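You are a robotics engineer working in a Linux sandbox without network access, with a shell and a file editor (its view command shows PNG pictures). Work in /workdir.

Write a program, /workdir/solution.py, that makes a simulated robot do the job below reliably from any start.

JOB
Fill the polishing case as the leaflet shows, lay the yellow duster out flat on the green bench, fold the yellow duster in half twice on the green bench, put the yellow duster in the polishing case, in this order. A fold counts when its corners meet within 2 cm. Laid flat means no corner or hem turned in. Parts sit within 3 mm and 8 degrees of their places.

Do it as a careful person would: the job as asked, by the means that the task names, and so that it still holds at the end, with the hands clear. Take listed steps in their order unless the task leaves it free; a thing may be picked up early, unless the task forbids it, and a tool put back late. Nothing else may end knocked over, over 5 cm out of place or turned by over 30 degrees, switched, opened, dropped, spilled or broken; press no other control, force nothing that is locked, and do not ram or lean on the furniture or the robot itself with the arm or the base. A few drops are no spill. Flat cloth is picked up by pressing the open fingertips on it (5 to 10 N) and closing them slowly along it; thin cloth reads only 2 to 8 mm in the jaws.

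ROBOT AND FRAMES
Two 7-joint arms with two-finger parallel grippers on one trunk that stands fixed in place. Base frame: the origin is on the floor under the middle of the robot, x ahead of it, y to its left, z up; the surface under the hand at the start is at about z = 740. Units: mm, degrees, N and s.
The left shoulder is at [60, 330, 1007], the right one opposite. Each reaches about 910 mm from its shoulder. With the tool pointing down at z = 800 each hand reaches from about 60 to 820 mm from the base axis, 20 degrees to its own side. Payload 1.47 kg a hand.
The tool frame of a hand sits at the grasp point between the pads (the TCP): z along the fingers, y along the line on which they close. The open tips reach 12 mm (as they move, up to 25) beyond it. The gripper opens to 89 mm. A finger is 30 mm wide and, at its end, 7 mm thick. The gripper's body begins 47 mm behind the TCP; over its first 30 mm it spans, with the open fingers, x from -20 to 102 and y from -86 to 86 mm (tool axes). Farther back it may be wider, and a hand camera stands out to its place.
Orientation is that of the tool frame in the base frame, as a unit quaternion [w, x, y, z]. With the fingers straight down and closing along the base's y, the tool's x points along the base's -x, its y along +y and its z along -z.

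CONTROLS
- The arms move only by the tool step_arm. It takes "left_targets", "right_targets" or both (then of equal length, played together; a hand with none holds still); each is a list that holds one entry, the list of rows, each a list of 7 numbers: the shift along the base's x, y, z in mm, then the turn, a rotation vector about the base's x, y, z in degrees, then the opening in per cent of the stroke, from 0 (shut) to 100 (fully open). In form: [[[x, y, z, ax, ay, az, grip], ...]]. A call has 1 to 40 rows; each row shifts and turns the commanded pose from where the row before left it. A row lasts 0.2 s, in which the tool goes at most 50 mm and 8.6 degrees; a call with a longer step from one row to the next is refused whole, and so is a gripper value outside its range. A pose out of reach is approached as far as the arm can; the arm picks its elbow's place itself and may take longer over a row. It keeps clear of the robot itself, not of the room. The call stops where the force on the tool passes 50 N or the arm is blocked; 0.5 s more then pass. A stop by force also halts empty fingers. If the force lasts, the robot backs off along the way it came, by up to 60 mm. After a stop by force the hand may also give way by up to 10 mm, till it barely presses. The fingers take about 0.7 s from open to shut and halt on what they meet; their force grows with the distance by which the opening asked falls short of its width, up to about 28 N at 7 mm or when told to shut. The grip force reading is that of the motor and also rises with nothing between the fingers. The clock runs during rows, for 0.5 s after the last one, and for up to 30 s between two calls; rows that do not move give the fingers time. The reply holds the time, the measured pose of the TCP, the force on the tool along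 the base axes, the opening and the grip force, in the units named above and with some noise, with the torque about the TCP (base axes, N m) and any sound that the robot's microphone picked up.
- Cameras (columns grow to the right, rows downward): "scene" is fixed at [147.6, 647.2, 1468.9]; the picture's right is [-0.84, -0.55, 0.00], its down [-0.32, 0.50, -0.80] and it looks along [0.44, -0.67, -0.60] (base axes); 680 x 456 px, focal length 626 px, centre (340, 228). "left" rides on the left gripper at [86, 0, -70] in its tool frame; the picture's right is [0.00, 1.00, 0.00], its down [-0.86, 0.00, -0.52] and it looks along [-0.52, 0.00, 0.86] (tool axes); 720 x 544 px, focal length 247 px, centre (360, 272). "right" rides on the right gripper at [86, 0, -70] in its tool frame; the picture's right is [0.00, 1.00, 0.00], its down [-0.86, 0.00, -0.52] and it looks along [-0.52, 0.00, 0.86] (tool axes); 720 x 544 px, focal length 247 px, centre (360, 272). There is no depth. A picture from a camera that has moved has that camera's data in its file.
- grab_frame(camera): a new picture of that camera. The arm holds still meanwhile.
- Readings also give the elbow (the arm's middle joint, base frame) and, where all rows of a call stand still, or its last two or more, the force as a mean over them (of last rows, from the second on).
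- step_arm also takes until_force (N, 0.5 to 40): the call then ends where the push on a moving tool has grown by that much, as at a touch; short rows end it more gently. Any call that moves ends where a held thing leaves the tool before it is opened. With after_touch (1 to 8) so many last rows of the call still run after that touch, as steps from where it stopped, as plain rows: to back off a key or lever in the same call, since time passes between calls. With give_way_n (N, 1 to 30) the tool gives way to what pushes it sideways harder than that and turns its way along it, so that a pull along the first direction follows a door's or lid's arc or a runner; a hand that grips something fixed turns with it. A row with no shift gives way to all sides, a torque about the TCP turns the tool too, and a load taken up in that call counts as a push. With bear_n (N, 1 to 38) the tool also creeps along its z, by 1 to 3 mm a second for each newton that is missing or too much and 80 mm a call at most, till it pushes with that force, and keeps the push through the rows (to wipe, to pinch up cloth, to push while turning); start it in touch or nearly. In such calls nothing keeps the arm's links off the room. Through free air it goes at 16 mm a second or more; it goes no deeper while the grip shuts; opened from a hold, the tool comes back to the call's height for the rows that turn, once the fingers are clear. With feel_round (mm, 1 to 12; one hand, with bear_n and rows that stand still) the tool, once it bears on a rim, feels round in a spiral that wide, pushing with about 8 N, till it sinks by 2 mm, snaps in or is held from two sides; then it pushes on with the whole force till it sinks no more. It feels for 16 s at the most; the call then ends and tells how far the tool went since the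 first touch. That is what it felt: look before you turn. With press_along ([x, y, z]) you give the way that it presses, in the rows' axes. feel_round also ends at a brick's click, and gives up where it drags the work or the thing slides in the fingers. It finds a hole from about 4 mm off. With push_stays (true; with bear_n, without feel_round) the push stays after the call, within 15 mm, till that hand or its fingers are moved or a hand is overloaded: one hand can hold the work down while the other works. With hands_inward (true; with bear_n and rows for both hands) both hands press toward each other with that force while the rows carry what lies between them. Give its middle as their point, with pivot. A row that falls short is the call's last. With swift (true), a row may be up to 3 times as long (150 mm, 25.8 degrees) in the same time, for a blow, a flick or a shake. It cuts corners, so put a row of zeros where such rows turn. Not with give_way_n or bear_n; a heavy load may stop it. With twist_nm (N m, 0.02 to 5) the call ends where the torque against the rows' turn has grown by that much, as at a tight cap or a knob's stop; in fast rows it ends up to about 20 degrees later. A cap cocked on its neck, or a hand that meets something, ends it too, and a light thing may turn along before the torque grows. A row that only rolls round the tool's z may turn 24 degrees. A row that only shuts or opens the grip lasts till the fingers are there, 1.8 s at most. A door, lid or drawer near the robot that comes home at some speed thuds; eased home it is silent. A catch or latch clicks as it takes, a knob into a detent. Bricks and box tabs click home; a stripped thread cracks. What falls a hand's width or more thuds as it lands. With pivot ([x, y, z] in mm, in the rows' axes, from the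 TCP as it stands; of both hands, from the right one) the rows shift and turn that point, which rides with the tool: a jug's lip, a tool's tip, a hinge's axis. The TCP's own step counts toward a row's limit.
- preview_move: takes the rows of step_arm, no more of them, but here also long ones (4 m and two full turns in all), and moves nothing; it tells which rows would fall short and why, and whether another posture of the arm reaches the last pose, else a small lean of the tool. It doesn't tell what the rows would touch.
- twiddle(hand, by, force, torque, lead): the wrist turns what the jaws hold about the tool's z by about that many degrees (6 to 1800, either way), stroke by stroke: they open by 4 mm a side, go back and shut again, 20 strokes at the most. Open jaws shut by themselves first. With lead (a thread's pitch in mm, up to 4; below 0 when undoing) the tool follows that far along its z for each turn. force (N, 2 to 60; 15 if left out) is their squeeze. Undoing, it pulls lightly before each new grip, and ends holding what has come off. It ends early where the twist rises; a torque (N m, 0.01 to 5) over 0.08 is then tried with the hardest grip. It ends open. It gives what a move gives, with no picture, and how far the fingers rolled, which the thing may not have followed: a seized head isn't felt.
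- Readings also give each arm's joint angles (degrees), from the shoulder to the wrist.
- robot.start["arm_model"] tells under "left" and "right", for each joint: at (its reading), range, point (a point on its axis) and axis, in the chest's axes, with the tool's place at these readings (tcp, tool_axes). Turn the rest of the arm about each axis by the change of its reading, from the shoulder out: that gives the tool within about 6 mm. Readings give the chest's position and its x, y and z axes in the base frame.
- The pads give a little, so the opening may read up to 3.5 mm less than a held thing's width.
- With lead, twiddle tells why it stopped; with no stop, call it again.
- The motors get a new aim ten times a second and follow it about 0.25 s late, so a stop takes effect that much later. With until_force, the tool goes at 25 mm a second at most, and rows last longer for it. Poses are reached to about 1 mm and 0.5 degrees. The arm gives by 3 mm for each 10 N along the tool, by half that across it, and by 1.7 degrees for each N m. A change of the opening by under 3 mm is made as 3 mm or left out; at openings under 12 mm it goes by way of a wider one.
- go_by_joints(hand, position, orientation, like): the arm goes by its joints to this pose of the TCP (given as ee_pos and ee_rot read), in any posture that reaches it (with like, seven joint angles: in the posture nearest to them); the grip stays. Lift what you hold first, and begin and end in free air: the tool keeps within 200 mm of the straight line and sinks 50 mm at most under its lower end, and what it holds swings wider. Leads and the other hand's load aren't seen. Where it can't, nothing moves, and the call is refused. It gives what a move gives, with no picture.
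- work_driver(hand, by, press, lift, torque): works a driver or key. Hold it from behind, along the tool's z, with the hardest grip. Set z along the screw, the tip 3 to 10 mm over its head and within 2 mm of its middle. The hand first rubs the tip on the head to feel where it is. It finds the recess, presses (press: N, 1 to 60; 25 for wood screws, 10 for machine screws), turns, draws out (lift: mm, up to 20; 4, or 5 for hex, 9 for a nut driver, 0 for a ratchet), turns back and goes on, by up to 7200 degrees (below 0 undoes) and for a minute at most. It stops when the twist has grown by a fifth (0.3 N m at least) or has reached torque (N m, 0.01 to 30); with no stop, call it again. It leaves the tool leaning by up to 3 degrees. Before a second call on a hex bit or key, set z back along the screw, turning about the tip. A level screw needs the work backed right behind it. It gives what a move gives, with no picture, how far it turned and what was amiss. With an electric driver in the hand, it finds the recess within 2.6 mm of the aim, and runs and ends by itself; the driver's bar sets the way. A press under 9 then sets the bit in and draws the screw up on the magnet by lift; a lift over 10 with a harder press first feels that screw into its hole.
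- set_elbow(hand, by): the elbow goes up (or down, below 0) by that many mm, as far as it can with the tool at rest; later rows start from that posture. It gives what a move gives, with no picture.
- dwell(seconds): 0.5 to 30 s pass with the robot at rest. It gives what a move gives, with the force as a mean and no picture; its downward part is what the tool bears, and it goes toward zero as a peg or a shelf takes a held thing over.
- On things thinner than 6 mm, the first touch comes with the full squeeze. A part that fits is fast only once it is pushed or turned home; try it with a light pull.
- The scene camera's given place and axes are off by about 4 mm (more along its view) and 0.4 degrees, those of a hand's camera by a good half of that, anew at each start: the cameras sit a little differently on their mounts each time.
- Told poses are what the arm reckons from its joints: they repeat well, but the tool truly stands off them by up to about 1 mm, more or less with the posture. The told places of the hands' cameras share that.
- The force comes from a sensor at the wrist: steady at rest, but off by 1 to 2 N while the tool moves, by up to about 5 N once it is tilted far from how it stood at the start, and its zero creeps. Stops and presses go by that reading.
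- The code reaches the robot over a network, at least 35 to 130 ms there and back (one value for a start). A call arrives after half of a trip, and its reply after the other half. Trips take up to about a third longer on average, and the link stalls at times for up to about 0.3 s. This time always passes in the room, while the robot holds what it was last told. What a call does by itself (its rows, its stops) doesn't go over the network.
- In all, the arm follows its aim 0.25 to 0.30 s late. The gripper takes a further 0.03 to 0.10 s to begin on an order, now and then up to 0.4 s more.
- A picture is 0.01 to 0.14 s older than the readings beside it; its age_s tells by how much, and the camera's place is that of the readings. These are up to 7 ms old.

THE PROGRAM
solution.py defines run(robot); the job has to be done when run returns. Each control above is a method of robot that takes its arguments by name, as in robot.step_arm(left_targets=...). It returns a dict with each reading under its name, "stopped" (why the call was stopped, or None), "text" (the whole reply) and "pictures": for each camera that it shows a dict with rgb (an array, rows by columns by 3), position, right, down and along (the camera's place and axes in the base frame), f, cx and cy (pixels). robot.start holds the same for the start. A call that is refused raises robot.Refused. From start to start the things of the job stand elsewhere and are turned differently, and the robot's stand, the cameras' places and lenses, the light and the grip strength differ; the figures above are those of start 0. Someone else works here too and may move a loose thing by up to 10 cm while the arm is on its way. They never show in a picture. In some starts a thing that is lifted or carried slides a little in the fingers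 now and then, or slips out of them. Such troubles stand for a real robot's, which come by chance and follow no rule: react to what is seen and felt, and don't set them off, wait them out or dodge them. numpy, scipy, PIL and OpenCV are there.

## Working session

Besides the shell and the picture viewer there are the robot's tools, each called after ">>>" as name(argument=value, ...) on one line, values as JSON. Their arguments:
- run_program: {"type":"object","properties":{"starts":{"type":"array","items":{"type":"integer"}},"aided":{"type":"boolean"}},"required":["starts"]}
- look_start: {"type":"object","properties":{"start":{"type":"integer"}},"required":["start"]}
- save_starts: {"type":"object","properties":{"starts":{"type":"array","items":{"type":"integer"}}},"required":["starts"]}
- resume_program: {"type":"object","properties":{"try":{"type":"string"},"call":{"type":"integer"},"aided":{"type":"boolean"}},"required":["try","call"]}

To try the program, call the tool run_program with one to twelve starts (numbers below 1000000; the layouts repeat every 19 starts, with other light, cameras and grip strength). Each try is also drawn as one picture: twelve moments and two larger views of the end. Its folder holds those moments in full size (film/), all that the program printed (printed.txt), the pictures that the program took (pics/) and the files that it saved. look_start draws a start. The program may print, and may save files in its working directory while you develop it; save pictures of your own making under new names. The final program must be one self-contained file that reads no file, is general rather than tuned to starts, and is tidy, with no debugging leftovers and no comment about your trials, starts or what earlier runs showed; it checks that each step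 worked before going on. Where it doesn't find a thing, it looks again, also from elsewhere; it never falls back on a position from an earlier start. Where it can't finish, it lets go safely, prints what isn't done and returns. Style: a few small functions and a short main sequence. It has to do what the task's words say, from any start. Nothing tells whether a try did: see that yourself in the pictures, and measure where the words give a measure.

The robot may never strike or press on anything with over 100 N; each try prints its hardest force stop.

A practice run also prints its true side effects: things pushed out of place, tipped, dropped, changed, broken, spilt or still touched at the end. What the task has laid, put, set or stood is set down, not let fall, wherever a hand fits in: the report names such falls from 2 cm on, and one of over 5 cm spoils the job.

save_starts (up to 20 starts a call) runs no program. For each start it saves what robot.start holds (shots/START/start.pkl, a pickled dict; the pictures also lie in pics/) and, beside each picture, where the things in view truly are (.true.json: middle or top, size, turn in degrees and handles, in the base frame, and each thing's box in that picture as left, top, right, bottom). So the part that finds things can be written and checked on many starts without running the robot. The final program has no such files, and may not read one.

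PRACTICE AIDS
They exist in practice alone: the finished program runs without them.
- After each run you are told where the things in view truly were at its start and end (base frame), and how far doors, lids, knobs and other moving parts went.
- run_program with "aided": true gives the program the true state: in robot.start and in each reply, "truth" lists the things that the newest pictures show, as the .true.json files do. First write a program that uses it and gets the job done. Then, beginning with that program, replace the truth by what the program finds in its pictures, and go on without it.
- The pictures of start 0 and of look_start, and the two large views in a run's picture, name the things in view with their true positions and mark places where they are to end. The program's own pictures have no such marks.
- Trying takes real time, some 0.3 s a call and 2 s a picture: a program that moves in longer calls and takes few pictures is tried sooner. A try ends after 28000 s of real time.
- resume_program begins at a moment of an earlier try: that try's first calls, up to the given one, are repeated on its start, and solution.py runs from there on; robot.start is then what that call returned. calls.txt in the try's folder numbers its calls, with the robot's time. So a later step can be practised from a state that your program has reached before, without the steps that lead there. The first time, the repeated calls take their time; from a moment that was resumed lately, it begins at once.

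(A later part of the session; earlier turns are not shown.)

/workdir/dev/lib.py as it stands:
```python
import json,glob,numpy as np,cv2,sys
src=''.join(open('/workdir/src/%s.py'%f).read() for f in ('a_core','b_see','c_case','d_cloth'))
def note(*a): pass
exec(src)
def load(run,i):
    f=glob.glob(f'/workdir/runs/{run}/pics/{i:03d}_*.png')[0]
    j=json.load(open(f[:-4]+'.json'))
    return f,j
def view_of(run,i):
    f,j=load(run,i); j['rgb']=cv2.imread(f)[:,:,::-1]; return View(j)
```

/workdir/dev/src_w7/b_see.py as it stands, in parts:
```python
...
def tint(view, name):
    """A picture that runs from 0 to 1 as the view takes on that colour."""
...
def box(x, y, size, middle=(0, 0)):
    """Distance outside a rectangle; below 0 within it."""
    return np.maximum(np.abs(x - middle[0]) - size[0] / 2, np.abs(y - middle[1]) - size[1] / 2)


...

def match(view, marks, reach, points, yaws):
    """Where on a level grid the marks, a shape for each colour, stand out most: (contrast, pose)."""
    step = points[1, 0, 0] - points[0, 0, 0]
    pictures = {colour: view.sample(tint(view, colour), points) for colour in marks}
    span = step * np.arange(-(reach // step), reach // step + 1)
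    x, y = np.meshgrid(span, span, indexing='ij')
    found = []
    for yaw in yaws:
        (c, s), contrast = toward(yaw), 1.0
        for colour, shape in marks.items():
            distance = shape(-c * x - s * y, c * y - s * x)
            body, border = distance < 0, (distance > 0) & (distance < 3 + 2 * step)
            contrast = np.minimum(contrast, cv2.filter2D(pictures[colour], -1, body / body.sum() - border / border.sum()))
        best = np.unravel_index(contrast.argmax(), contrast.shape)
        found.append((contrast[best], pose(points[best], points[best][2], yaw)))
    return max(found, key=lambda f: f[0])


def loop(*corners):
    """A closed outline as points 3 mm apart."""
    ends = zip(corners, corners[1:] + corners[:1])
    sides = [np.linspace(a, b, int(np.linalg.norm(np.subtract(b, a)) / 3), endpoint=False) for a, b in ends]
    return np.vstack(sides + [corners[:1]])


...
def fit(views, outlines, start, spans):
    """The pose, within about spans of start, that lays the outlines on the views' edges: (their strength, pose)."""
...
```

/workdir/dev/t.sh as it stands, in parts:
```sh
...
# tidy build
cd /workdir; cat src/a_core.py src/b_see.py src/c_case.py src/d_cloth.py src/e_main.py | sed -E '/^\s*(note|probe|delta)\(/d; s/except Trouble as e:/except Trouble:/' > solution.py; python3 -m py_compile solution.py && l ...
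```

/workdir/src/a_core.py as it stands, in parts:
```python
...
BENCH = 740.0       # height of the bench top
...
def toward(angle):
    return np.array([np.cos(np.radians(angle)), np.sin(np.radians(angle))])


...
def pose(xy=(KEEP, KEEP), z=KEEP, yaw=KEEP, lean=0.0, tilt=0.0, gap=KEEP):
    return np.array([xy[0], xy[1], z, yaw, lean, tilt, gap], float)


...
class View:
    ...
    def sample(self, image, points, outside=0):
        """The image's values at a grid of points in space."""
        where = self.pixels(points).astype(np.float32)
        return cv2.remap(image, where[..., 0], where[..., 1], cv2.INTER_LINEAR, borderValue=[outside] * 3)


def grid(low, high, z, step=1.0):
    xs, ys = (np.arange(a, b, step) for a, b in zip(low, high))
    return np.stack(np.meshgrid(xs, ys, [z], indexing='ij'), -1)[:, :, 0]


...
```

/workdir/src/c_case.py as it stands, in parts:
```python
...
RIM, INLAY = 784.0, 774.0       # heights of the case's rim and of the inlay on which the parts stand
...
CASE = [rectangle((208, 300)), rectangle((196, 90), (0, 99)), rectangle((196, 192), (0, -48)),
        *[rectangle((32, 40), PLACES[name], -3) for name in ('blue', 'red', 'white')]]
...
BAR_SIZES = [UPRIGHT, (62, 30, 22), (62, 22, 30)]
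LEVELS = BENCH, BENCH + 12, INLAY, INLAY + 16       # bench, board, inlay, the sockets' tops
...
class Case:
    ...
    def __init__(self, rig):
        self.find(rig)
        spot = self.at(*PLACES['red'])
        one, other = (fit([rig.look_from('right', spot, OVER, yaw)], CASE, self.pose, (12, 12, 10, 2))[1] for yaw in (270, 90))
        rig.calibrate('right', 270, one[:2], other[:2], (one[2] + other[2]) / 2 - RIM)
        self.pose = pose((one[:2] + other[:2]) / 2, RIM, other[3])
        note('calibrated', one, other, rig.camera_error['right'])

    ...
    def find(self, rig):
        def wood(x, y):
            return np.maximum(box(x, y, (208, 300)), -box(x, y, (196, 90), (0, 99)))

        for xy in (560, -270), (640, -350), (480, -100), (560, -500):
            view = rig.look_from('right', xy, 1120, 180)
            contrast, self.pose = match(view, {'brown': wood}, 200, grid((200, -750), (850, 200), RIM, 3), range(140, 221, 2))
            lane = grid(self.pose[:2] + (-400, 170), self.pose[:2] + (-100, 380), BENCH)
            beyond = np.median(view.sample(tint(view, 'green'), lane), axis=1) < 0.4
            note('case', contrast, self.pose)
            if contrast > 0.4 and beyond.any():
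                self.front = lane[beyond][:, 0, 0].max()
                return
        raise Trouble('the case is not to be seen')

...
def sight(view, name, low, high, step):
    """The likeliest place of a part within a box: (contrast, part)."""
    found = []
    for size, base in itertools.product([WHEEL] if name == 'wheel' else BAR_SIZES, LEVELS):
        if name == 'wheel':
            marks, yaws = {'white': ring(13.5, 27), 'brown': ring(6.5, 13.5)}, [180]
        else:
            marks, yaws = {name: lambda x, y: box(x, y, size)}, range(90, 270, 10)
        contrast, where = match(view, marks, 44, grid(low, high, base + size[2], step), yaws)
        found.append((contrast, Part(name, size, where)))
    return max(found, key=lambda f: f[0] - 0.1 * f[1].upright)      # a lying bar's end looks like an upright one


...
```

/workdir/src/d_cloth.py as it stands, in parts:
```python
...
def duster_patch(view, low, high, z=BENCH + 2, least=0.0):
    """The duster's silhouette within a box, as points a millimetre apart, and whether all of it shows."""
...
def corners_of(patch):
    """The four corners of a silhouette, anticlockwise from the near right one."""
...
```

>>> run_program(starts=[62,63,64,65,69,73], aided=true)

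```text
start 62: the program ran to its end; ended at 541 s after 340 calls; force stops 0; side effects: none; picture: runs/153_start62/film.png
truly, at the start (base frame, mm): white compound bar middle [340.0, -250.0, 783.0], turned -78.0 degrees; red compound bar middle [324.0, -108.0, 783.0], turned -90.0 degrees; blue compound bar middle [334.0, -201.0, 783.0], turned -146.0 degrees; hard buffing wheel middle [298.0, -312.0, 762.0], turned 99.0 degrees; yellow duster middle [607.0, 356.0, 753.0], its own corners [[511.0, 260.0, 741.0], [724.0, 306.0, 741.0], [690.0, 459.0, 741.0], [493.0, 420.0, 741.0]], 40% lying open; green bench top [645.0, -92.0, 740.0], turned -90.0 degrees; polishing case top [484.0, -117.0, 758.0], turned -90.0 degrees; polishing case middle [484.0, -165.0, 779.0], turned -90.0 degrees; polishing board middle [442.0, -165.0, 746.0], turned -90.0 degrees; polishing leaflet middle [756.0, -65.0, 873.0], turned -88.0 degrees
truly, at the end (base frame, mm): white compound bar middle [408.0, -262.0, 805.0], turned -90.0 degrees; red compound bar middle [448.0, -262.0, 805.0], turned -90.0 degrees; blue compound bar middle [488.0, -262.0, 805.0], turned -90.0 degrees; hard buffing wheel middle [546.0, -263.0, 784.0], turned 94.0 degrees; yellow duster middle [495.0, -113.0, 762.0], its own corners [[429.0, -52.0, 760.0], [430.0, -58.0, 758.0], [399.0, -60.0, 760.0], [406.0, -57.0, 760.0]], 29% lying open; green bench top [645.0, -92.0, 740.0], turned -90.0 degrees; polishing case top [484.0, -117.0, 758.0], turned -90.0 degrees; polishing case middle [484.0, -165.0, 779.0], turned -90.0 degrees; polishing board middle [442.0, -165.0, 746.0], turned -90.0 degrees
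sssssssssflat seen-true [[0, 2], [-4, 1], [-2, -2], [-1, -2]] area 0.98
pinch 2.4 2.4; size [161.0, 318.0] 1.01 fold1 bottom-top near (10, -4) far (16, -2) len 294
pinch 4.0 6.4; lift2 2.8 3.6 [[-1,26,-2],[0,15,36]]; TROUBLE the hands do not hold both layers
size [161.0, 304.0] 0.97 fold1 bottom-top near (10, -2) far (3, 5) len 301
pinch 6.4 3.6; lift2 4.8 3.6 [[-2,25,-1],[-1,20,1]]; b [[1,11],[1,8]]; [[10,-4,0],[-21,-4,2],[-12,-4,15]]; size [158.0, 169.0] 1.13 fold2 spread 32 B1,T2,B2-T1 [[10,-3,0],[-22,-3,2],[-17,-3,7]]
case spread 31 B1,T2,B2-T1 [[1,-6,-2],[-23,-5,0],[-30,-8,0]]

start 63: the program ran to its end; ended at 655 s after 417 calls; force stops 0; side effects: none; picture: runs/153_start63/film.png
truly, at the start (base frame, mm): white compound bar middle [315.0, -63.0, 783.0], turned -171.0 degrees; red compound bar middle [292.0, -115.0, 783.0], turned -5.0 degrees; blue compound bar middle [342.0, -275.0, 783.0], turned -145.0 degrees; hard buffing wheel middle [313.0, -385.0, 759.0], turned -111.0 degrees; yellow duster middle [638.0, 332.0, 753.0], its own corners [[510.0, 289.0, 741.0], [721.0, 237.0, 741.0], [758.0, 389.0, 741.0], [563.0, 440.0, 741.0]], 40% lying open; green bench top [645.0, -142.0, 740.0], turned -90.0 degrees; polishing case top [484.0, -167.0, 758.0], turned -90.0 degrees; polishing case middle [484.0, -215.0, 779.0], turned -90.0 degrees; polishing board middle [442.0, -215.0, 746.0], turned -90.0 degrees; polishing leaflet middle [763.0, -80.0, 873.0], turned -96.0 degrees
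truly, at the end (base frame, mm): white compound bar middle [408.0, -312.0, 805.0], turned 90.0 degrees; red compound bar middle [448.0, -312.0, 805.0], turned -90.0 degrees; blue compound bar middle [489.0, -313.0, 805.0], turned -90.0 degrees; hard buffing wheel middle [547.0, -313.0, 784.0], turned 10.0 degrees; yellow duster middle [496.0, -161.0, 761.0], its own corners [[411.0, -102.0, 760.0], [419.0, -106.0, 759.0], [419.0, -112.0, 762.0], [404.0, -119.0, 767.0]], 28% lying open; green bench top [645.0, -142.0, 740.0], turned -90.0 degrees; polishing case top [484.0, -167.0, 758.0], turned -90.0 degrees; polishing case middle [484.0, -215.0, 779.0], turned -90.0 degrees; polishing board middle [442.0, -215.0, 746.0], turned -90.0 degrees; polishing leaflet middle [763.0, -80.0, 873.0], turned -96.0 degrees
set down; TROUBLE in take the fingers did not shut on the part
TROUBLE the fingers did not shut on the part
ssssflat seen-true [[-1, -1], [-2, -1], [0, 0], [0, 1]] area 0.99
pinch 4.8 2.0; TROUBLE the pinch did not raise one clean ridge
ssssflat seen-true [[-2, 0], [-1, -1], [0, -1], [0, 0]] area 0.98
pinch 2.4 2.0; size [159.0, 318.0] 1.03 fold1 bottom-top near (6, -7) far (7, -7) len 300
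pinch 4.4 12.0; lift2 4.0 12.0 [[-1,17,-1],[-1,22,1]]; b [[-7,-6],[-5,-4]]; [[8,-4,0],[-9,1,8],[7,-3,18]]; size [159.0, 160.0] 1.06 fold2 spread 19 B1,T2,B2-T1 [[8,-5,0],[-10,1,4],[-2,-5,4]]
case spread 21 B1,T2,B2-T1 [[8,-4,-1],[-7,-17,7],[8,-10,2]]

start 64: the program ran to its end; ended at 486 s after 302 calls; force stops 0; side effects: none; picture: runs/153_start64/film.png
truly, at the start (base frame, mm): white compound bar middle [397.0, -202.0, 783.0], turned 176.0 degrees; red compound bar middle [410.0, -279.0, 783.0], turned -64.0 degrees; blue compound bar middle [393.0, -362.0, 783.0], turned -172.0 degrees; hard buffing wheel middle [398.0, -419.0, 762.0], turned -7.0 degrees; yellow duster middle [734.0, 222.0, 753.0], its own corners [[621.0, 147.0, 741.0], [839.0, 150.0, 741.0], [836.0, 307.0, 741.0], [635.0, 307.0, 741.0]], 39% lying open; green bench top [745.0, -242.0, 740.0], turned -90.0 degrees; polishing case top [584.0, -267.0, 758.0], turned -90.0 degrees; polishing board middle [542.0, -315.0, 746.0], turned -90.0 degrees; polishing case middle [584.0, -315.0, 779.0], turned -90.0 degrees
truly, at the end (base frame, mm): white compound bar middle [508.0, -412.0, 805.0], turned 90.0 degrees; red compound bar middle [548.0, -412.0, 805.0], turned -90.0 degrees; blue compound bar middle [589.0, -412.0, 805.0], turned -90.0 degrees; hard buffing wheel middle [646.0, -412.0, 784.0], turned 6.0 degrees; yellow duster middle [599.0, -261.0, 761.0], its own corners [[521.0, -193.0, 760.0], [526.0, -197.0, 759.0], [528.0, -200.0, 762.0], [517.0, -205.0, 763.0]], 28% lying open; green bench top [745.0, -242.0, 740.0], turned -90.0 degrees; polishing case top [584.0, -267.0, 758.0], turned -90.0 degrees; polishing board middle [542.0, -315.0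, 746.0], turned -90.0 degrees; polishing case middle [584.0, -314.0, 779.0], turned -90.0 degrees; red tape gun middle [744.0, 529.0, 769.0], turned 10.0 degrees
felt [-0.5, -0.9, -0.9]
ssssflat seen-true [[0, -2], [2, -2], [1, -2], [-1, -3]] area 1.00
pinch 2.3 2.3; size [163.0, 324.0] 1.04 fold1 bottom-top near (5, -7) far (6, -2) len 302
pinch 6.7 4.0; lift2 6.1 3.6 [[-2,26,-4],[0,29,4]]; b [[6,-1],[8,1]]; [[8,-4,-1],[-9,2,1],[-4,1,2]]; size [158.0, 163.0] 1.09 fold2 spread 18 B1,T2,B2-T1 [[8,-5,-1],[-9,1,1],[-5,0,2]]
case spread 13 B1,T2,B2-T1 [[5,-4,-1],[-4,-12,3],[7,-7,2]]

start 65: the program ran to its end; ended at 448 s after 255 calls; force stops 0; side effects: none; picture: runs/153_start65/film.png
truly, at the start (base frame, mm): white compound bar middle [330.0, -94.0, 771.0], turned -107.0 degrees; red compound bar middle [389.0, -179.0, 783.0], turned 99.0 degrees; blue compound bar middle [386.0, -483.0, 751.0], turned -168.0 degrees; hard buffing wheel middle [325.0, -301.0, 757.0], turned 22.0 degrees; yellow duster middle [606.0, 318.0, 753.0], its own corners [[489.0, 249.0, 741.0], [706.0, 240.0, 741.0], [712.0, 397.0, 741.0], [511.0, 408.0, 741.0]], 40% lying open; green bench top [695.0, -192.0, 740.0], turned -90.0 degrees; polishing case top [534.0, -217.0, 758.0], turned -90.0 degrees; polishing case middle [534.0, -265.0, 779.0], turned -90.0 degrees; polishing board middle [492.0, -265.0, 746.0], turned -90.0 degrees
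truly, at the end (base frame, mm): white compound bar middle [330.0, -94.0, 771.0], turned -107.0 degrees; red compound bar middle [499.0, -362.0, 805.0], turned 90.0 degrees; blue compound bar middle [539.0, -362.0, 805.0], turned 90.0 degrees; hard buffing wheel middle [325.0, -301.0, 757.0], turned 22.0 degrees; yellow duster middle [606.0, 318.0, 753.0], its own corners [[489.0, 249.0, 741.0], [706.0, 240.0, 741.0], [712.0, 397.0, 741.0], [511.0, 408.0, 741.0]], 40% lying open; green bench top [695.0, -192.0, 740.0], turned -90.0 degrees; polishing case top [535.0, -216.0, 758.0], turned -90.0 degrees; polishing case middle [535.0, -264.0, 779.0], turned -90.0 degrees; polishing board middle [492.0, -265.0, 746.0], turned -90.0 degrees; red tape gun middle [694.0, 579.0, 769.0], turned 10.0 degrees
set down; TROUBLE in take the part has slipped
TROUBLE the part has slipped
set down; TROUBLE in set_down the right hand did not get there: stopped in row 10 (right hand): the held thing left the tool; the commanded pose is now the measured one
TROUBLE the right hand did not get there: stopped in row 10 (right hand): the held thing left the tool; the commanded pose is now the measured one
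set down; set down; felt [1.0, -0.2, -0.6]
TROUBLE in take the fingers did not shut on the part
TROUBLE the fingers did not shut on the part
TROUBLE in take the fingers did not shut on the part
TROUBLE the fingers did not shut on the part
TROUBLE in take the fingers did not shut on the part
TROUBLE the fingers did not shut on the part
TROUBLE in take the fingers did not shut on the part
TROUBLE the fingers did not shut on the part
TROUBLE in take the fingers did not shut on the part
TROUBLE the fingers did not shut on the part
TROUBLE in take the fingers did not shut on the part
TROUBLE the fingers did not shut on the part
TROUBLE in take the fingers did not shut on the part
TROUBLE the fingers did not shut on the part
TROUBLE in take the fingers did not shut on the part
TROUBLE the fingers did not shut on the part
Not done: fill the case, lay the duster flat, fold it twice, put it in the case (the white part is not in its place)

start 69: the program ran to its end; ended at 470 s after 294 calls; force stops 0; side effects: none; picture: runs/153_start69/film.png
truly, at the start (base frame, mm): white compound bar middle [398.0, -114.0, 783.0], turned 48.0 degrees; red compound bar middle [349.0, -118.0, 783.0], turned -7.0 degrees; blue compound bar middle [398.0, -323.0, 783.0], turned -142.0 degrees; hard buffing wheel middle [373.0, -260.0, 762.0], turned -90.0 degrees; yellow duster middle [651.0, 336.0, 753.0], its own corners [[532.0, 270.0, 741.0], [750.0, 256.0, 741.0], [759.0, 413.0, 741.0], [558.0, 428.0, 741.0]], 39% lying open; green bench top [695.0, -92.0, 740.0], turned -90.0 degrees; polishing case top [534.0, -117.0, 758.0], turned -90.0 degrees; polishing case middle [534.0, -165.0, 779.0], turned -90.0 degrees; polishing board middle [492.0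, -165.0, 746.0], turned -90.0 degrees
truly, at the end (base frame, mm): white compound bar middle [457.0, -263.0, 805.0], turned 90.0 degrees; red compound bar middle [497.0, -263.0, 805.0], turned 90.0 degrees; blue compound bar middle [537.0, -263.0, 805.0], turned -90.0 degrees; hard buffing wheel middle [595.0, -263.0, 784.0], turned -98.0 degrees; yellow duster middle [545.0, -112.0, 762.0], its own corners [[455.0, -61.0, 760.0], [461.0, -68.0, 759.0], [468.0, -56.0, 765.0], [462.0, -62.0, 766.0]], 27% lying open; green bench top [695.0, -92.0, 740.0], turned -90.0 degrees; polishing case top [534.0, -117.0, 758.0], turned -90.0 degrees; polishing case middle [534.0, -165.0, 779.0], turned -90.0 degrees; polishing board middle [492.0, -165.0, 746.0], turned -90.0 degrees
set down; ssssflat seen-true [[0, 0], [3, 0], [2, 2], [0, 1]] area 1.00
pinch 2.5 2.0; size [163.0, 322.0] 1.05 fold1 bottom-top near (7, -6) far (7, -4) len 301
pinch 4.8 3.1; lift2 4.5 2.0 [[-1,19,-3],[-1,20,1]]; b [[-12,-2],[-11,-1]]; [[9,-4,0],[12,-1,23],[23,-6,28]]; size [159.0, 163.0] 1.08 fold2 spread 12 B1,T2,B2-T1 [[9,-5,-1],[-2,-1,3],[3,-2,3]]
case spread 15 B1,T2,B2-T1 [[6,-7,-1],[7,-1,6],[13,5,5]]

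start 73: the program ran to its end; ended at 413 s after 210 calls; force stops 0; side effects: none; picture: runs/153_start73/film.png
truly, at the start (base frame, mm): white compound bar middle [254.0, -163.0, 783.0], turned -33.0 degrees; red compound bar middle [274.0, -208.0, 783.0], turned -90.0 degrees; blue compound bar middle [259.0, -423.0, 783.0], turned -118.0 degrees; hard buffing wheel middle [269.0, -290.0, 762.0], turned 18.0 degrees; yellow duster middle [614.0, 292.0, 753.0], its own corners [[521.0, 194.0, 741.0], [732.0, 246.0, 741.0], [694.0, 398.0, 741.0], [498.0, 352.0, 741.0]], 40% lying open; green bench top [595.0, -192.0, 740.0], turned -90.0 degrees; polishing case top [434.0, -217.0, 758.0], turned -90.0 degrees; polishing case middle [434.0, -265.0, 779.0], turned -90.0 degrees; polishing board middle [392.0, -265.0, 746.0], turned -90.0 degrees; polishing leaflet middle [685.0, -280.0, 873.0], turned -97.0 degrees
truly, at the end (base frame, mm): white compound bar middle [254.0, -163.0, 783.0], turned -33.0 degrees; red compound bar middle [274.0, -208.0, 783.0], turned -90.0 degrees; blue compound bar middle [349.0, -554.0, 771.0], turned -90.0 degrees; hard buffing wheel middle [269.0, -290.0, 762.0], turned 18.0 degrees; yellow duster middle [614.0, 292.0, 753.0], its own corners [[521.0, 194.0, 741.0], [732.0, 246.0, 741.0], [694.0, 398.0, 741.0], [498.0, 352.0, 741.0]], 40% lying open; green bench top [595.0, -192.0, 740.0], turned -90.0 degrees; polishing case top [428.0, -232.0, 758.0], turned -91.0 degrees; polishing case middle [427.0, -280.0, 779.0], turned -91.0 degrees; polishing board middle [392.0, -265.0, 746.0], turned -90.0 degrees; polishing leaflet middle [685.0, -280.0, 873.0], turned -97.0 degrees; red tape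 gun middle [594.0, 579.0, 769.0], turned 10.0 degrees
felt [-6.4, 1.7, 4.4]
felt [-6.1, 1.5, 10.8]
TROUBLE in insert the part does not go in
TROUBLE the part does not go in
set down; TROUBLE in insert the right hand did not get there: stopped in row 3 (right hand): the held thing left the tool; the commanded pose is now the measured one
TROUBLE the right hand did not get there: stopped in row 3 (right hand): the held thing left the tool; the commanded pose is now the measured one
felt [-7.6, 0.1, 5.9]
felt [1.1, -0.5, 23.4]
TROUBLE in insert the part does not go in
TROUBLE the part does not go in
set down; felt [1.2, 0.8, 20.1]
TROUBLE in insert the part does not go in
TROUBLE the part does not go in
set down; felt [0.9, -0.4, 22.2]
TROUBLE in insert the part does not go in
TROUBLE the part does not go in
set down; felt [0.9, -0.7, 19.3]
TROUBLE in insert the part does not go in
TROUBLE the part does not go in
set down; Not done: fill the case, lay the duster flat, fold it twice, put it in the case (the blue part is not in its place)
```

```bash
cd /workdir; grep -v "^survey" runs/153_start73/notes.txt | head -60 | cut -c1-150; echo; grep -v "^survey" runs/153_start65/notes.txt | tail -12 | cut -c1-150; grep -E "^survey white" runs/153_start65/notes.txt
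```

```text
case 0.59 [443.0, -267.0, 784.0, 184.0, 0.0, 0.0]
calibrated [426.7, -267.6, 772.8, 185.0, 0.0, 0.0] [436.3, -262.5, 777.0, 182.3, 0.0, 0.0] [-2.6, -4.8, 9.1]
inspect blue 0.93 9.49 22 30 62
inspect blue 0.92 0.00 22 30 62
inspect red 0.65 61.40 62 22 30
inspect red 0.92 3.61 22 30 62
inspect white 0.39 21.10 62 30 22
inspect wheel 0.82 3.16 54 54 20
inspect white 0.81 5.39 22 30 62
inspect blue 0.93 0.95 22 30 62
blue 22 30 62 [252.4, -422.2, 818.3, 151.3, 0.0, 0.0] [-6.6, 0.8, 4.3]
grip True [252.4, -422.2, 792.3, 151.3, 0.0, 0.0, 42.0]
shut 30.10
measure 0.98 [433.3, -267.4, 783.3, 179.9, 0.0, 0.0] [1.8, -2.3, -0.7, -2.4, 0.0, 0.0]
held [7.7, 0.1, -4.0] 1 30.10
down [0.9, 0.0, 20.1]
felt [-6.4, 1.7, 4.4]
inspect blue 0.92 6.32 22 30 62
blue 22 30 62 [431.6, -363.9, 846.8, 180.2, 0.0, 0.0] [-6.4, 0.1, 10.8]
grip True [431.6, -363.9, 820.8, -179.8, 0.0, 0.0, 42.0]
shut 30.10
measure 0.97 [432.6, -268.3, 783.3, 179.8, 0.0, 0.0] [-0.7, -0.8, -0.7, -0.1, 0.0, 0.0]
held [6.2, 0.2, -10.7] 0 30.10
down [0.7, 0.1, 26.7]
felt [-6.1, 1.5, 10.8]
TROUBLE the part does not go in
set down [341.5, -554.6, 788.6, 180.1, -0.3, 0.0, 0.0]
inspect blue 0.95 1.00 22 30 62
blue 22 30 62 [340.7, -553.9, 806.7, 179.9, 0.0, 0.0] [-7.3, 0.1, 4.7]
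grip True [340.7, -553.9, 780.7, 179.9, 0.0, 0.0, 42.0]
shut 30.10
TROUBLE the right hand did not get there: stopped in row 3 (right hand): the held thing left the tool; the commanded pose is now the measured one
inspect blue 0.94 24.70 22 30 62
inspect blue 0.96 2.24 22 30 62
blue 22 30 62 [350.7, -528.8, 808.0, 179.5, 0.0, 0.0] [-7.3, 0.2, 6.0]
grip True [350.7, -528.8, 782.0, 179.5, 0.0, 0.0, 42.0]
shut 30.10
measure 0.94 [431.4, -269.6, 783.3, 179.6, 0.0, 0.0] [-1.2, -1.3, -0.7, -0.1, 0.0, 0.0]
held [7.1, -0.1, -6.1] 0 30.10
down [0.4, 0.1, 21.9]
felt [-7.6, 0.1, 5.9]
inspect blue 0.93 7.00 22 30 62
blue 22 30 62 [428.7, -367.4, 843.8, 179.8, 0.0, 0.0] [-6.3, -0.4, 7.8]
grip True [428.7, -367.4, 817.8, 179.8, 0.0, 0.0, 42.0]
shut 30.10
measure 0.95 [429.9, -271.8, 783.1, 179.3, 0.0, 0.0] [-1.5, -2.3, -0.9, -0.3, 0.0, 0.0]
held [6.0, 0.2, -8.1] 0 30.10
down [0.1, -0.8, 23.9]
felt [1.1, -0.5, 23.4]
TROUBLE the part does not go in
set down [341.6, -554.3, 784.3, 180.1, -0.2, -0.3, 0.0]
inspect blue 0.95 2.00 22 30 62
blue 22 30 62 [341.0, -553.4, 806.3, 179.9, 0.0, 0.0] [-7.0, 0.6, 4.3]
grip True [341.0, -553.4, 780.3, 179.9, 0.0, 0.0, 42.0]
shut 30.10
measure 0.96 [428.4, -274.7, 783.2, 179.0, 0.0, 0.0] [-1.5, -2.9, -0.8, -0.3, 0.0, 0.0]
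held [7.3, -0.1, -4.3] 0 30.10
down [0.8, 0.4, 20.2]
felt [1.2, 0.8, 20.1]
TROUBLE the part does not go in

shut 0.00
TROUBLE the fingers did not shut on the part
inspect white 0.73 2.70 22 30 62
white 22 30 62 [318.9, -89.0, 852.5, 73.3, 0.0, 0.0] [-11.1, 5.0, 50.5]
grip True [318.9, -89.0, 826.5, -106.7, -0.0, 0.0, 42.0]
shut 0.00
TROUBLE the fingers did not shut on the part
inspect white 0.73 3.67 22 30 62
white 22 30 62 [318.9, -89.6, 850.4, 72.9, 0.0, 0.0] [-11.1, 4.4, 48.4]
grip True [318.9, -89.6, 824.4, -107.1, -0.0, 0.0, 42.0]
shut 0.00
TROUBLE the fingers did not shut on the part
survey white 0.37 [333.0, -303.6, 770.0, 250.0, 0.0, 0.0]
survey white 0.44 [325.0, -79.6, 762.0, 250.0, 0.0, 0.0]
```

```bash
cd /workdir; ls runs/153_start65/pics/*.png | tail -3; ls runs/153_start73/pics/*.png | head -7; python3 - <<'E'
import cv2,glob,numpy as np
a=cv2.imread(sorted(glob.glob('/workdir/runs/153_start65/pics/*right.png'))[-1])[20:260,240:480]
a=cv2.resize(a,(480,480),interpolation=cv2.INTER_CUBIC)
b=cv2.imread(sorted(glob.glob('/workdir/runs/153_start73/pics/*right.png'))[1])[0:240,200:520]
b=cv2.resize(b,(640,480),interpolation=cv2.INTER_CUBIC)
cv2.imwrite('/workdir/dev/a.png',np.hstack([a,b]))
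E
```

```text
runs/153_start65/pics/260_right.png
runs/153_start65/pics/272_right.png
runs/153_start65/pics/284_right.png
runs/153_start73/pics/000_left.png
runs/153_start73/pics/000_right.png
runs/153_start73/pics/000_scene.png
runs/153_start73/pics/009_right.png
runs/153_start73/pics/014_right.png
runs/153_start73/pics/019_right.png
runs/153_start73/pics/024_right.png
```

View /workdir/dev/a.png

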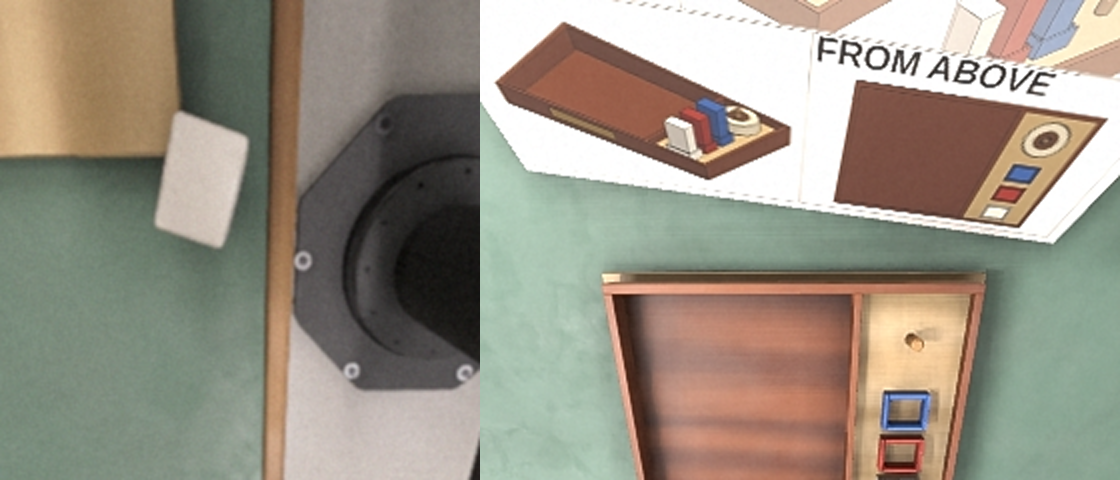

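```bash
cd /workdir; cat > /tmp/y.py <<'E'
exec(open('/workdir/dev/lib.py').read())
v=view_of('153_start65',284); print(v.origin)
xy=v.origin[:2]
for low in (np.maximum(xy-65,(313,-np.inf)), xy-65):
  for size, base in itertools.product(BAR_SIZES[:1], LEVELS):
    c,w=match(v,{'white':lambda x,y: box(x,y,size)},44,grid(low,xy+65,base+size[2],1),range(90,270,10)); print(size,base,round(c,2),w[:4])
E
python3 /tmp/y.py; grep -v "^survey" runs/153_start65/notes.txt | grep -n -A1 "inspect white" | head -14 | cut -c1-150
```

```text
[317.2 -88.3 975.4]
(22, 30, 62) 740.0 0.79 [329.  -94.3 802.  160. ]
(22, 30, 62) 752.0 0.72 [328.  -94.3 814.  170. ]
(22, 30, 62) 774.0 0.58 [327.  -93.3 836.  180. ]
(22, 30, 62) 790.0 0.46 [326.  -94.3 852.  180. ]
(22, 30, 62) 740.0 0.82 [328.2 -94.3 802.  160. ]
(22, 30, 62) 752.0 0.75 [327.2 -94.3 814.  160. ]
(22, 30, 62) 774.0 0.58 [326.2 -94.3 836.  180. ]
(22, 30, 62) 790.0 0.46 [325.2 -94.3 852.  180. ]
5:inspect white 0.32 20.25 62 22 30
6-inspect wheel 0.70 4.47 54 54 20
--
9:inspect white 0.73 9.85 22 30 62
10:inspect white 0.75 3.00 22 30 62
11-inspect blue 0.91 0.04 62 30 22
--
52:inspect white 0.81 2.36 22 30 62
53-white 22 30 62 [319.9, -89.8, 849.3, 73.2, 0.0, 0.0] [-10.1, 4.2, 47.3]
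--
57:inspect white 0.77 2.28 22 30 62
58-white 22 30 62 [319.4, -89.8, 850.4, 73.4, 0.0, 0.0] [-10.6, 4.2, 48.4]
--
62:inspect white 0.71 2.59 22 30 62
```

```bash
cd /workdir; grep -E "^(case|calib|blue|red|measure|held|down|felt)" runs/153_start65/notes.txt | head -24 | cut -c1-150; grep -h -E "^(case|calib)" runs/146*/notes.txt runs/153*/notes.txt | paste - - | sed -E 's/, 0.0, 0.0//g; s/calibrated//' | cut -c1-170
```

```text
case 0.61 [536.0, -264.0, 784.0, 180.0, 0.0, 0.0]
calibrated [532.2, -262.2, 783.2, 180.2, 0.0, 0.0] [532.6, -264.9, 781.6, 180.1, 0.0, 0.0] [1.4, -0.2, 1.6]
blue 62 30 22 [383.9, -482.3, 759.3, 102.8, 0.0, 0.0] [-2.1, 0.7, -2.7]
blue 62 30 22 [434.4, -553.9, 760.7, 178.2, 0.0, 0.0] [-1.6, 1.1, -1.3]
blue 62 22 30 [435.6, -502.1, 768.5, 85.0, 0.0, 0.0] [-1.4, 1.9, -1.5]
blue 22 30 62 [442.6, -553.8, 801.8, 90.1, 0.0, 0.0] [-1.4, 1.2, -0.2]
measure 0.89 [531.8, -263.8, 783.6, 180.1, 0.0, 0.0] [-0.5, -0.3, -0.4, -0.0, 0.0, 0.0]
held [2.2, -0.4, 0.3] 180 30.10
down [0.3, -0.2, 13.0]
felt [1.0, -0.2, -0.6]
blue 22 30 62 [538.5, -360.8, 835.4, 179.8, 0.0, 0.0] [-1.5, 1.2, -0.6]
red 22 30 62 [387.9, -178.0, 814.2, 190.0, 0.0, 0.0] [-1.1, 1.0, 0.2]
measure 0.89 [533.1, -262.6, 783.1, 180.3, 0.0, 0.0] [1.3, 1.2, -0.9, 0.3, 0.0, 0.0]
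held [0.8, -0.3, 0.1] 0 30.10
down [0.4, -0.6, 0.1]
red 22 30 62 [498.6, -360.5, 835.7, 180.1, 0.0, 0.0] [-0.4, 1.5, -0.3]
case 0.73 [533.0, -264.0, 784.0, 180.0]	 [533.3, -265.5, 787.0, 179.8] [534.2, -265.6, 787.3, 179.7] [0.1, -0.5, -3.1]
case 0.65 [587.0, -369.0, 784.0, 180.0]	 [585.9, -365.1, 784.8, 180.2] [581.3, -363.4, 784.1, 180.2] [-0.8, 2.3, -0.5]
case 0.65 [536.0, -264.0, 784.0, 180.0]	 [532.2, -265.5, 784.0, 180.1] [536.6, -266.6, 783.5, 179.9] [0.5, -2.2, 0.2]
case 0.56 [488.0, -216.0, 784.0, 180.0]	 [483.1, -212.3, 786.7, 180.2] [482.3, -216.3, 786.7, 180.1] [2.0, 0.4, -2.7]
case 0.70 [587.0, -213.0, 784.0, 180.0]	 [584.6, -211.7, 786.7, 180.1] [584.1, -213.8, 786.2, 180.0] [1.0, 0.2, -2.4]
case 0.57 [485.0, -165.0, 784.0, 180.0]	 [480.9, -163.1, 786.5, 180.2] [484.2, -164.6, 786.4, 180.2] [0.7, -1.7, -2.5]
case 0.57 [485.0, -165.0, 784.0, 180.0]	 [481.1, -163.0, 786.5, 180.1] [484.4, -164.4, 786.3, 180.2] [0.7, -1.7, -2.4]
case 0.64 [488.0, -213.0, 784.0, 180.0]	 [482.7, -213.5, 785.9, 180.3] [486.5, -215.2, 785.9, 180.2] [0.8, -1.9, -1.9]
case 0.72 [584.0, -312.0, 784.0, 180.0]	 [582.8, -314.9, 785.6, 180.3] [585.2, -310.6, 785.7, 180.2] [-2.1, -1.2, -1.6]
case 0.61 [536.0, -264.0, 784.0, 180.0]	 [532.2, -262.2, 783.2, 180.2] [532.6, -264.9, 781.6, 180.1] [1.4, -0.2, 1.6]
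case 0.69 [536.0, -165.0, 784.0, 180.0]	 [532.2, -163.3, 782.4, 179.9] [535.6, -168.8, 782.2, 179.8] [2.8, -1.7, 1.7]
case 0.59 [443.0, -267.0, 784.0, 184.0]	 [426.7, -267.6, 772.8, 185.0] [436.3, -262.5, 777.0, 182.3] [-2.6, -4.8, 9.1]
```

```bash
cd /workdir; python3 - <<'E'
s=open('src/b_see.py').read()
old=s[s.index("def match("):s.index("def loop(")]
new='''def match(view, marks, reach, low, high, z, step, yaws):
    """Where within a box on the level z the marks, a shape for each colour, stand out most: (contrast, pose)."""
    rim = reach // step
    points = grid(np.subtract(low, rim * step), np.add(high, rim * step), z, step)
    pictures = {colour: view.sample(tint(view, colour), points) for colour in marks}
    x, y = step * np.mgrid[-rim:rim + 1, -rim:rim + 1]
    found = []
    for yaw in yaws:
        (c, s), contrast = toward(yaw), 1.0
        for colour, shape in marks.items():
            distance = shape(-c * x - s * y, c * y - s * x)
            body, border = distance < 0, (distance > 0) & (distance < 3 + 2 * step)
            kernel = np.float32(body / body.sum() - border / border.sum())
            contrast = np.minimum(contrast, cv2.matchTemplate(pictures[colour], kernel, cv2.TM_CCORR))
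        i, j = np.unravel_index(contrast.argmax(), contrast.shape)
        found.append((contrast[i, j], pose(points[i + rim, j + rim], z, yaw)))
    return max(found, key=lambda f: f[0])


'''
s=s.replace(old,new); open('src/b_see.py','w').write(s)
s=open('src/c_case.py').read()
s=s.replace("200, grid((200, -750), (850, 200), RIM, 3), range(140, 221, 2))","200, (300, -600), (750, 50), RIM, 3, range(140, 221, 2))")
s=s.replace("match(view, marks, 44, grid(low, high, base + size[2], step), yaws)","match(view, marks, 44, low, high, base + size[2], step, yaws)")
open('src/c_case.py','w').write(s)
E
cat > /tmp/y.py <<'E'
exec(open('/workdir/dev/lib.py').read())
import time
LAY = {0:(534,-265),2:(534,-265),8:(534,-265),10:(534,-265),1:(584,-365),3:(484,-215),6:(484,-215),14:(484,-215),17:(484,-215),4:(584,-215),5:(484,-165),18:(484,-165),7:(584,-315),9:(584,-265),13:(584,-265),11:(534,-315),15:(534,-315),12:(534,-165),16:(434,-265)}
def wood(x, y): return np.maximum(box(x, y, (208, 300)), -box(x, y, (196, 90), (0, 99)))
for d in sorted(glob.glob('/workdir/runs/1[345][1236]_start*')):
    run=d.split('/')[-1]
    try: n=open(d+'/notes.txt').read()
    except: continue
    if not n.startswith('case'): continue
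    ids=[int(f.split('/')[-1][:3]) for f in sorted(glob.glob(d+'/pics/*right.png'))][1:4]
    true=np.array([*LAY[int(run.split('start')[1])%19],784,180])
    v=view_of(run,ids[0]); t=time.time()
    c,p=match(v,{'brown':wood},200,(300,-600),(750,50),RIM,3,range(140,221,2))
    s,q=fit([v],CASE,p,(14,14,0,6))
    r=[fit([view_of(run,i)],CASE,q,(8,8,8,1.5)) for i in ids[1:]]
    print(run,'%.2f'%c,(p[:4]-true).round(),'%.2f'%s,(q[:4]-true).round(),*['%.2f %s'%(a,(b[:4]-true).round()) for a,b in r],'%.1f'%(time.time()-t))
v=view_of('153_start65',284); t=time.time(); c,p=sight(v,'white',np.array([319,-154.]),np.array([384,-24.]),1); print(c,p.size,p.pose,time.time()-t)
E
python3 /tmp/y.py
```

```text
132_start40 0.63 [ 3. -2.  0.  0.] 1.05 [ 1. -1.  0.  0.] 0.72 [-1. -1. -2.  0.] 1.06 [ 2. -0. -1.  0.] 3.8
132_start54 0.64 [-2. -5.  0.  0.] 1.20 [-2. -4.  0.  0.] 0.75 [ 1. -1. -0.  0.] 1.09 [-4.  2. -1.  0.] 3.8
146_start57 0.73 [0. 1. 0. 0.] 1.17 [-1.  0.  0. -0.] 0.78 [-1. -0.  3. -0.] 1.16 [ 0. -1.  3. -0.] 3.8
146_start58 0.68 [ 1. -4.  0.  0.] 1.00 [ 1. -4.  0.  0.] 0.72 [ 2. -0.  1.  0.] 1.05 [-3.  2.  0.  0.] 3.7
146_start59 0.64 [3. 1. 0. 0.] 1.06 [ 1. -0.  0. -0.] 0.76 [-2. -0.  0.  0.] 1.08 [ 3. -2. -1. -0.] 3.2
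146_start60 0.55 [ 2. -1.  0.  0.] 1.15 [0. 1. 0. 0.] 0.75 [-1.  3.  3.  0.] 1.11 [-2. -1.  3.  0.] 3.3
146_start61 0.73 [1. 2. 0. 0.] 1.02 [1. 2. 0. 0.] 0.75 [1. 3. 3. 0.] 1.11 [0. 1. 2. 0.] 3.3
146_start62 0.56 [2. 0. 0. 0.] 1.22 [-1.  3.  0. -0.] 0.75 [-3.  2.  3.  0.] 1.14 [0. 0. 2. 0.] 3.4
153_start62 0.57 [2. 0. 0. 0.] 1.23 [-1.  3.  0. -0.] 0.76 [-3.  2.  3.  0.] 1.15 [0. 1. 2. 0.] 3.1
153_start63 0.63 [2. 2. 0. 0.] 1.12 [ 1.  2.  0. -0.] 0.75 [-1.  2.  2.  0.] 1.13 [ 3. -0.  2.  0.] 2.1
153_start64 0.72 [-2.  3.  0.  0.] 1.04 [-1.  2.  0.  0.] 0.73 [-1.  0.  2.  0.] 1.04 [1. 4. 2. 0.] 3.2
153_start65 0.60 [0. 1. 0. 0.] 0.99 [1. 1. 0. 0.] 0.72 [-2.  3. -1.  0.] 1.04 [-1.  0. -2.  0.] 3.2
153_start69 0.69 [3. 0. 0. 0.] 1.08 [ 2. -0.  0. -0.] 0.77 [-2.  2. -2. -0.] 1.12 [ 2. -4. -2. -0.] 2.1
153_start73 0.59 [10. -2.  0.  4.] 1.19 [ 3.  0.  0. -0.] 0.79 [-0. -1. -4. -0.] 1.15 [-2.  3. -4. -0.] 2.3
0.8077041 (22, 30, 62) [329. -94. 802. 160.   0.   0.  nan] 0.22002196311950684
```

```bash
cd /workdir; python3 - <<'E'
s=open('src/c_case.py').read()
old=s[s.index("            lane = grid(self.pose[:2] + (-400"):s.index("                self.front = lane")]
new='''            strength, self.pose = fit([view], CASE, self.pose, (14, 14, 0, 6))
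            lane = grid(self.pose[:2] + (-400, 170), self.pose[:2] + (-100, 380), BENCH)
            beyond = np.median(view.sample(tint(view, 'green'), lane), axis=1) < 0.4
            note('case', contrast, strength, self.pose)
            if contrast > 0.4 and strength > 0.7 and beyond.any():
'''
s=s.replace(old,new).replace("self.pose, (12, 12, 10, 2))[1]","self.pose, (8, 8, 8, 1.5))[1]")
open('src/c_case.py','w').write(s)
E
ls runs/153_start62/pics/*left.png | sed 's/.*\///; s/_left.png//' | tr '\n' ' '; cat > /tmp/y.py <<'E'
exec(open('/workdir/dev/lib.py').read())
run='153_start62'
ims=[]
for f in sorted(glob.glob(f'/workdir/runs/{run}/pics/*left.png'))[1:14]:
    i=int(f.split('/')[-1][:3]); v=view_of(run,i); p,_=duster_patch(v,(260,0),(1000,600)); c=corners_of(p)
    print(i,c.astype(int).tolist(), np.linalg.norm(c-np.roll(c,1,0),axis=1).round(), np.linalg.norm(c[:2]-c[2:],axis=1).round(), round(len(p)/9e4,2))
    g=grid((270,-10),(670,390),742,1.6); ims.append(np.ascontiguousarray(v.sample(v.rgb,g)[::-1,::-1,::-1]).astype(np.uint8))
ims=ims[2:]; ims+= [ims[0]*0]*(12-len(ims))
cv2.imwrite('/workdir/dev/a.png',np.vstack([np.hstack(ims[i:i+4]) for i in range(0,12,4)]))
E
python3 /tmp/y.py
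```

```text
000 190 198 208 218 228 238 241 244 254 264 274 283 287 290 305 306 315 329 330 339 341 344 348 351 362 190 [[510, 260], [719, 305], [686, 457], [491, 416]] [157. 214. 156. 199.] [264. 254.] 0.37
198 [[362, 70], [651, 126], [641, 390], [350, 368]] [298. 294. 264. 292.] [425. 386.] 0.92
208 [[301, 29], [595, 61], [585, 346], [294, 326]] [297. 296. 285. 292.] [426. 401.] 0.95
218 [[302, 27], [597, 33], [600, 330], [306, 320]] [293. 295. 297. 294.] [425. 409.] 0.97
228 [[299, 30], [591, 40], [594, 337], [297, 330]] [300. 292. 297. 297.] [426. 413.] 0.98
238 [[300, 28], [596, 33], [597, 332], [303, 324]] [296. 296. 299. 294.] [425. 413.] 0.98
241 [[304, 52], [594, 31], [600, 329], [306, 324]] [272. 291. 298. 294.] [405. 411.] 0.96
244 [[300, 28], [597, 34], [599, 330], [303, 324]] [296. 297. 296. 296.] [425. 413.] 0.98
254 [[297, 31], [592, 39], [596, 335], [298, 329]] [298. 295. 296. 298.] [426. 413.] 0.98
264 [[297, 31], [593, 30], [600, 329], [305, 326]] [295. 296. 299. 295.] [425. 413.] 0.98
274 [[297, 30], [592, 39], [594, 336], [297, 329]] [299. 295. 297. 297.] [426. 414.] 0.98
283 [[299, 28], [595, 32], [598, 330], [301, 323]] [295. 296. 298. 297.] [425. 414.] 0.98
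287 [[300, 29], [598, 33], [599, 330], [305, 324]] [295. 298. 297. 294.] [424. 413.] 0.97
```

View /workdir/dev/a.png

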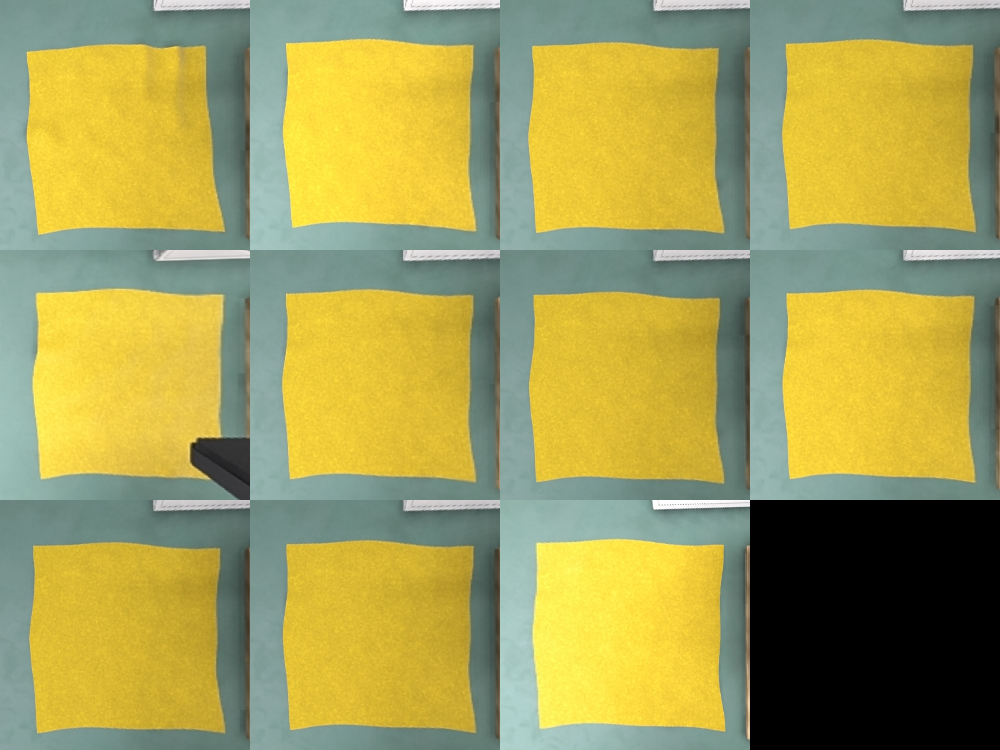

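```bash
cd /workdir; grep -H "lift2" runs/1[3-5]*/printed.txt | sed -E 's/runs\///; s/\/printed.txt:/ /; s/_start/_/; s/b \[\[[^;]*; //g; s/size \[[^]]*\] [0-9.]+ fold2//; s/B1,T2,B2-T1//' | awk '{print}' | cut -c1-160 | tail -42
```

```text
134_1 pinch 6.5 3.0; lift2 4.6 2.3 B2, T2 - tips [[-1, 21, -3], [-1, 26, 3]]
134_4 pinch 4.9 4.9; lift2 4.3 3.6 B2, T2 - tips [[-2, 20, -3], [-1, 22, 2]]
134_40 pinch 6.5 4.7; lift2 6.5 4.0 B2, T2 - tips [[-1, 20, -4], [-1, 23, 3]]
134_54 pinch 3.2 12.8; lift2 2.8 11.6 B2, T2 - tips [[-2, 21, -2], [-2, 21, 35]]
137_1 pinch 6.8 3.4; lift2 4.2 2.3 B2, T2 - tips [[-1, 18, -3], [-1, 25, 3]]
138_4 pinch 6.5 2.3; lift2 5.9 2.3 B2, T2 - tips [[-1, 27, -3], [0, 30, 2]]
139_1 pinch 6.1 2.3; lift2 4.6 2.3 B2, T2 - tips [[0, 20, -2], [0, 24, 3]]
140_26 pinch 3.9 2.3; lift2 2.3 2.1 [[71,-18,-59],[-3,23,0]]; [[4,-9,-1],[25,1,20],[175,-65,10]];  spread 177  [[4,-8,-1],[10,-1,11],[159,-77,15]]
140_47 pinch 6.2 7.0; lift2 5.9 2.3 [[-2,21,-2],[-2,22,2]]; [[11,-12,-1],[-3,8,3],[3,9,12]];  spread 25  [[12,-12,-1],[-3,8,2],[-1,8,3]]
140_54 pinch 4.4 3.2; lift2 4.4 2.4 [[-2,20,-2],[-1,24,2]]; [[6,-8,-1],[13,7,5],[28,1,22]];  spread 21  [[6,-8,-1],[13,7,5],[18,1,10]]
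141_1 pinch 6.5 2.7; lift2 4.6 2.7 [[0,20,-2],[0,24,3]]; near left [-1.7, -0.2] -23.18
145_1 pinch 6.1 2.7; lift2 4.6 2.3 [[0,21,-2],[0,25,3]]; TROUBLE the hands do not hold both layers
145_1 pinch 6.5 4.9; lift2 4.9 2.3 [[0,21,-4],[0,26,-2]]; [[7,-6,-1],[-7,1,3],[0,-10,14]];  spread 15  [[7,-6,-1],[-6,1,3],[-2,-8,11]]
146_57 pinch 6.4 3.5; lift2 3.8 2.9 [[-1,17,-3],[-1,21,3]]; [[8,-7,-1],[5,-1,7],[15,-7,19]];  spread 13  [[7,-11,-1],[4,0,4],[8,-5,5]]
146_58 pinch 6.5 3.0; lift2 5.3 2.7 [[-1,24,-2],[-1,27,3]]; [[7,-6,-1],[-3,2,3],[1,-4,3]];  spread 13  [[7,-6,-1],[-2,3,3],[1,-4,3]]
146_59 pinch 6.0 4.8; lift2 4.5 3.5 [[-1,17,-2],[-1,21,3]]; [[9,-5,0],[1,4,10],[10,0,18]];  spread 16  [[8,-9,0],[1,5,3],[4,1,8]]
146_60 pinch 4.8 4.0; lift2 4.5 1.5 [[-1,18,-2],[-1,22,3]]; TROUBLE the left hand did not get there: out of reach
151_1 pinch 4.9 10.6; lift2 4.9 11.0 [[-1,23,-3],[-1,27,2]]; [[7,-5,-1],[-2,-5,2],[2,-8,3]];  spread 10  [[7,-6,-1],[-2,-5,2],[2,-8,3]]
152_40 pinch 6.5 4.7; lift2 5.9 4.0 [[-1,23,-3],[0,24,3]]; [[11,-3,0],[-5,-1,3],[-1,-2,4]];  spread 16  [[11,-3,0],[-5,-1,3],[-1,-2,4]]
153_62 pinch 4.0 6.4; lift2 2.8 3.6 [[-1,26,-2],[0,15,36]]; TROUBLE the hands do not hold both layers
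153_62 pinch 6.4 3.6; lift2 4.8 3.6 [[-2,25,-1],[-1,20,1]]; [[10,-4,0],[-21,-4,2],[-12,-4,15]];  spread 32  [[10,-3,0],[-22,-3,2],[-17,-3,7]]
153_63 pinch 4.4 12.0; lift2 4.0 12.0 [[-1,17,-1],[-1,22,1]]; [[8,-4,0],[-9,1,8],[7,-3,18]];  spread 19  [[8,-5,0],[-10,1,4],[-2,-5,4]]
153_64 pinch 6.7 4.0; lift2 6.1 3.6 [[-2,26,-4],[0,29,4]]; [[8,-4,-1],[-9,2,1],[-4,1,2]];  spread 18  [[8,-5,-1],[-9,1,1],[-5,0,2]]
153_69 pinch 4.8 3.1; lift2 4.5 2.0 [[-1,19,-3],[-1,20,1]]; [[9,-4,0],[12,-1,23],[23,-6,28]];  spread 12  [[9,-5,-1],[-2,-1,3],[3,-2,3]]
```

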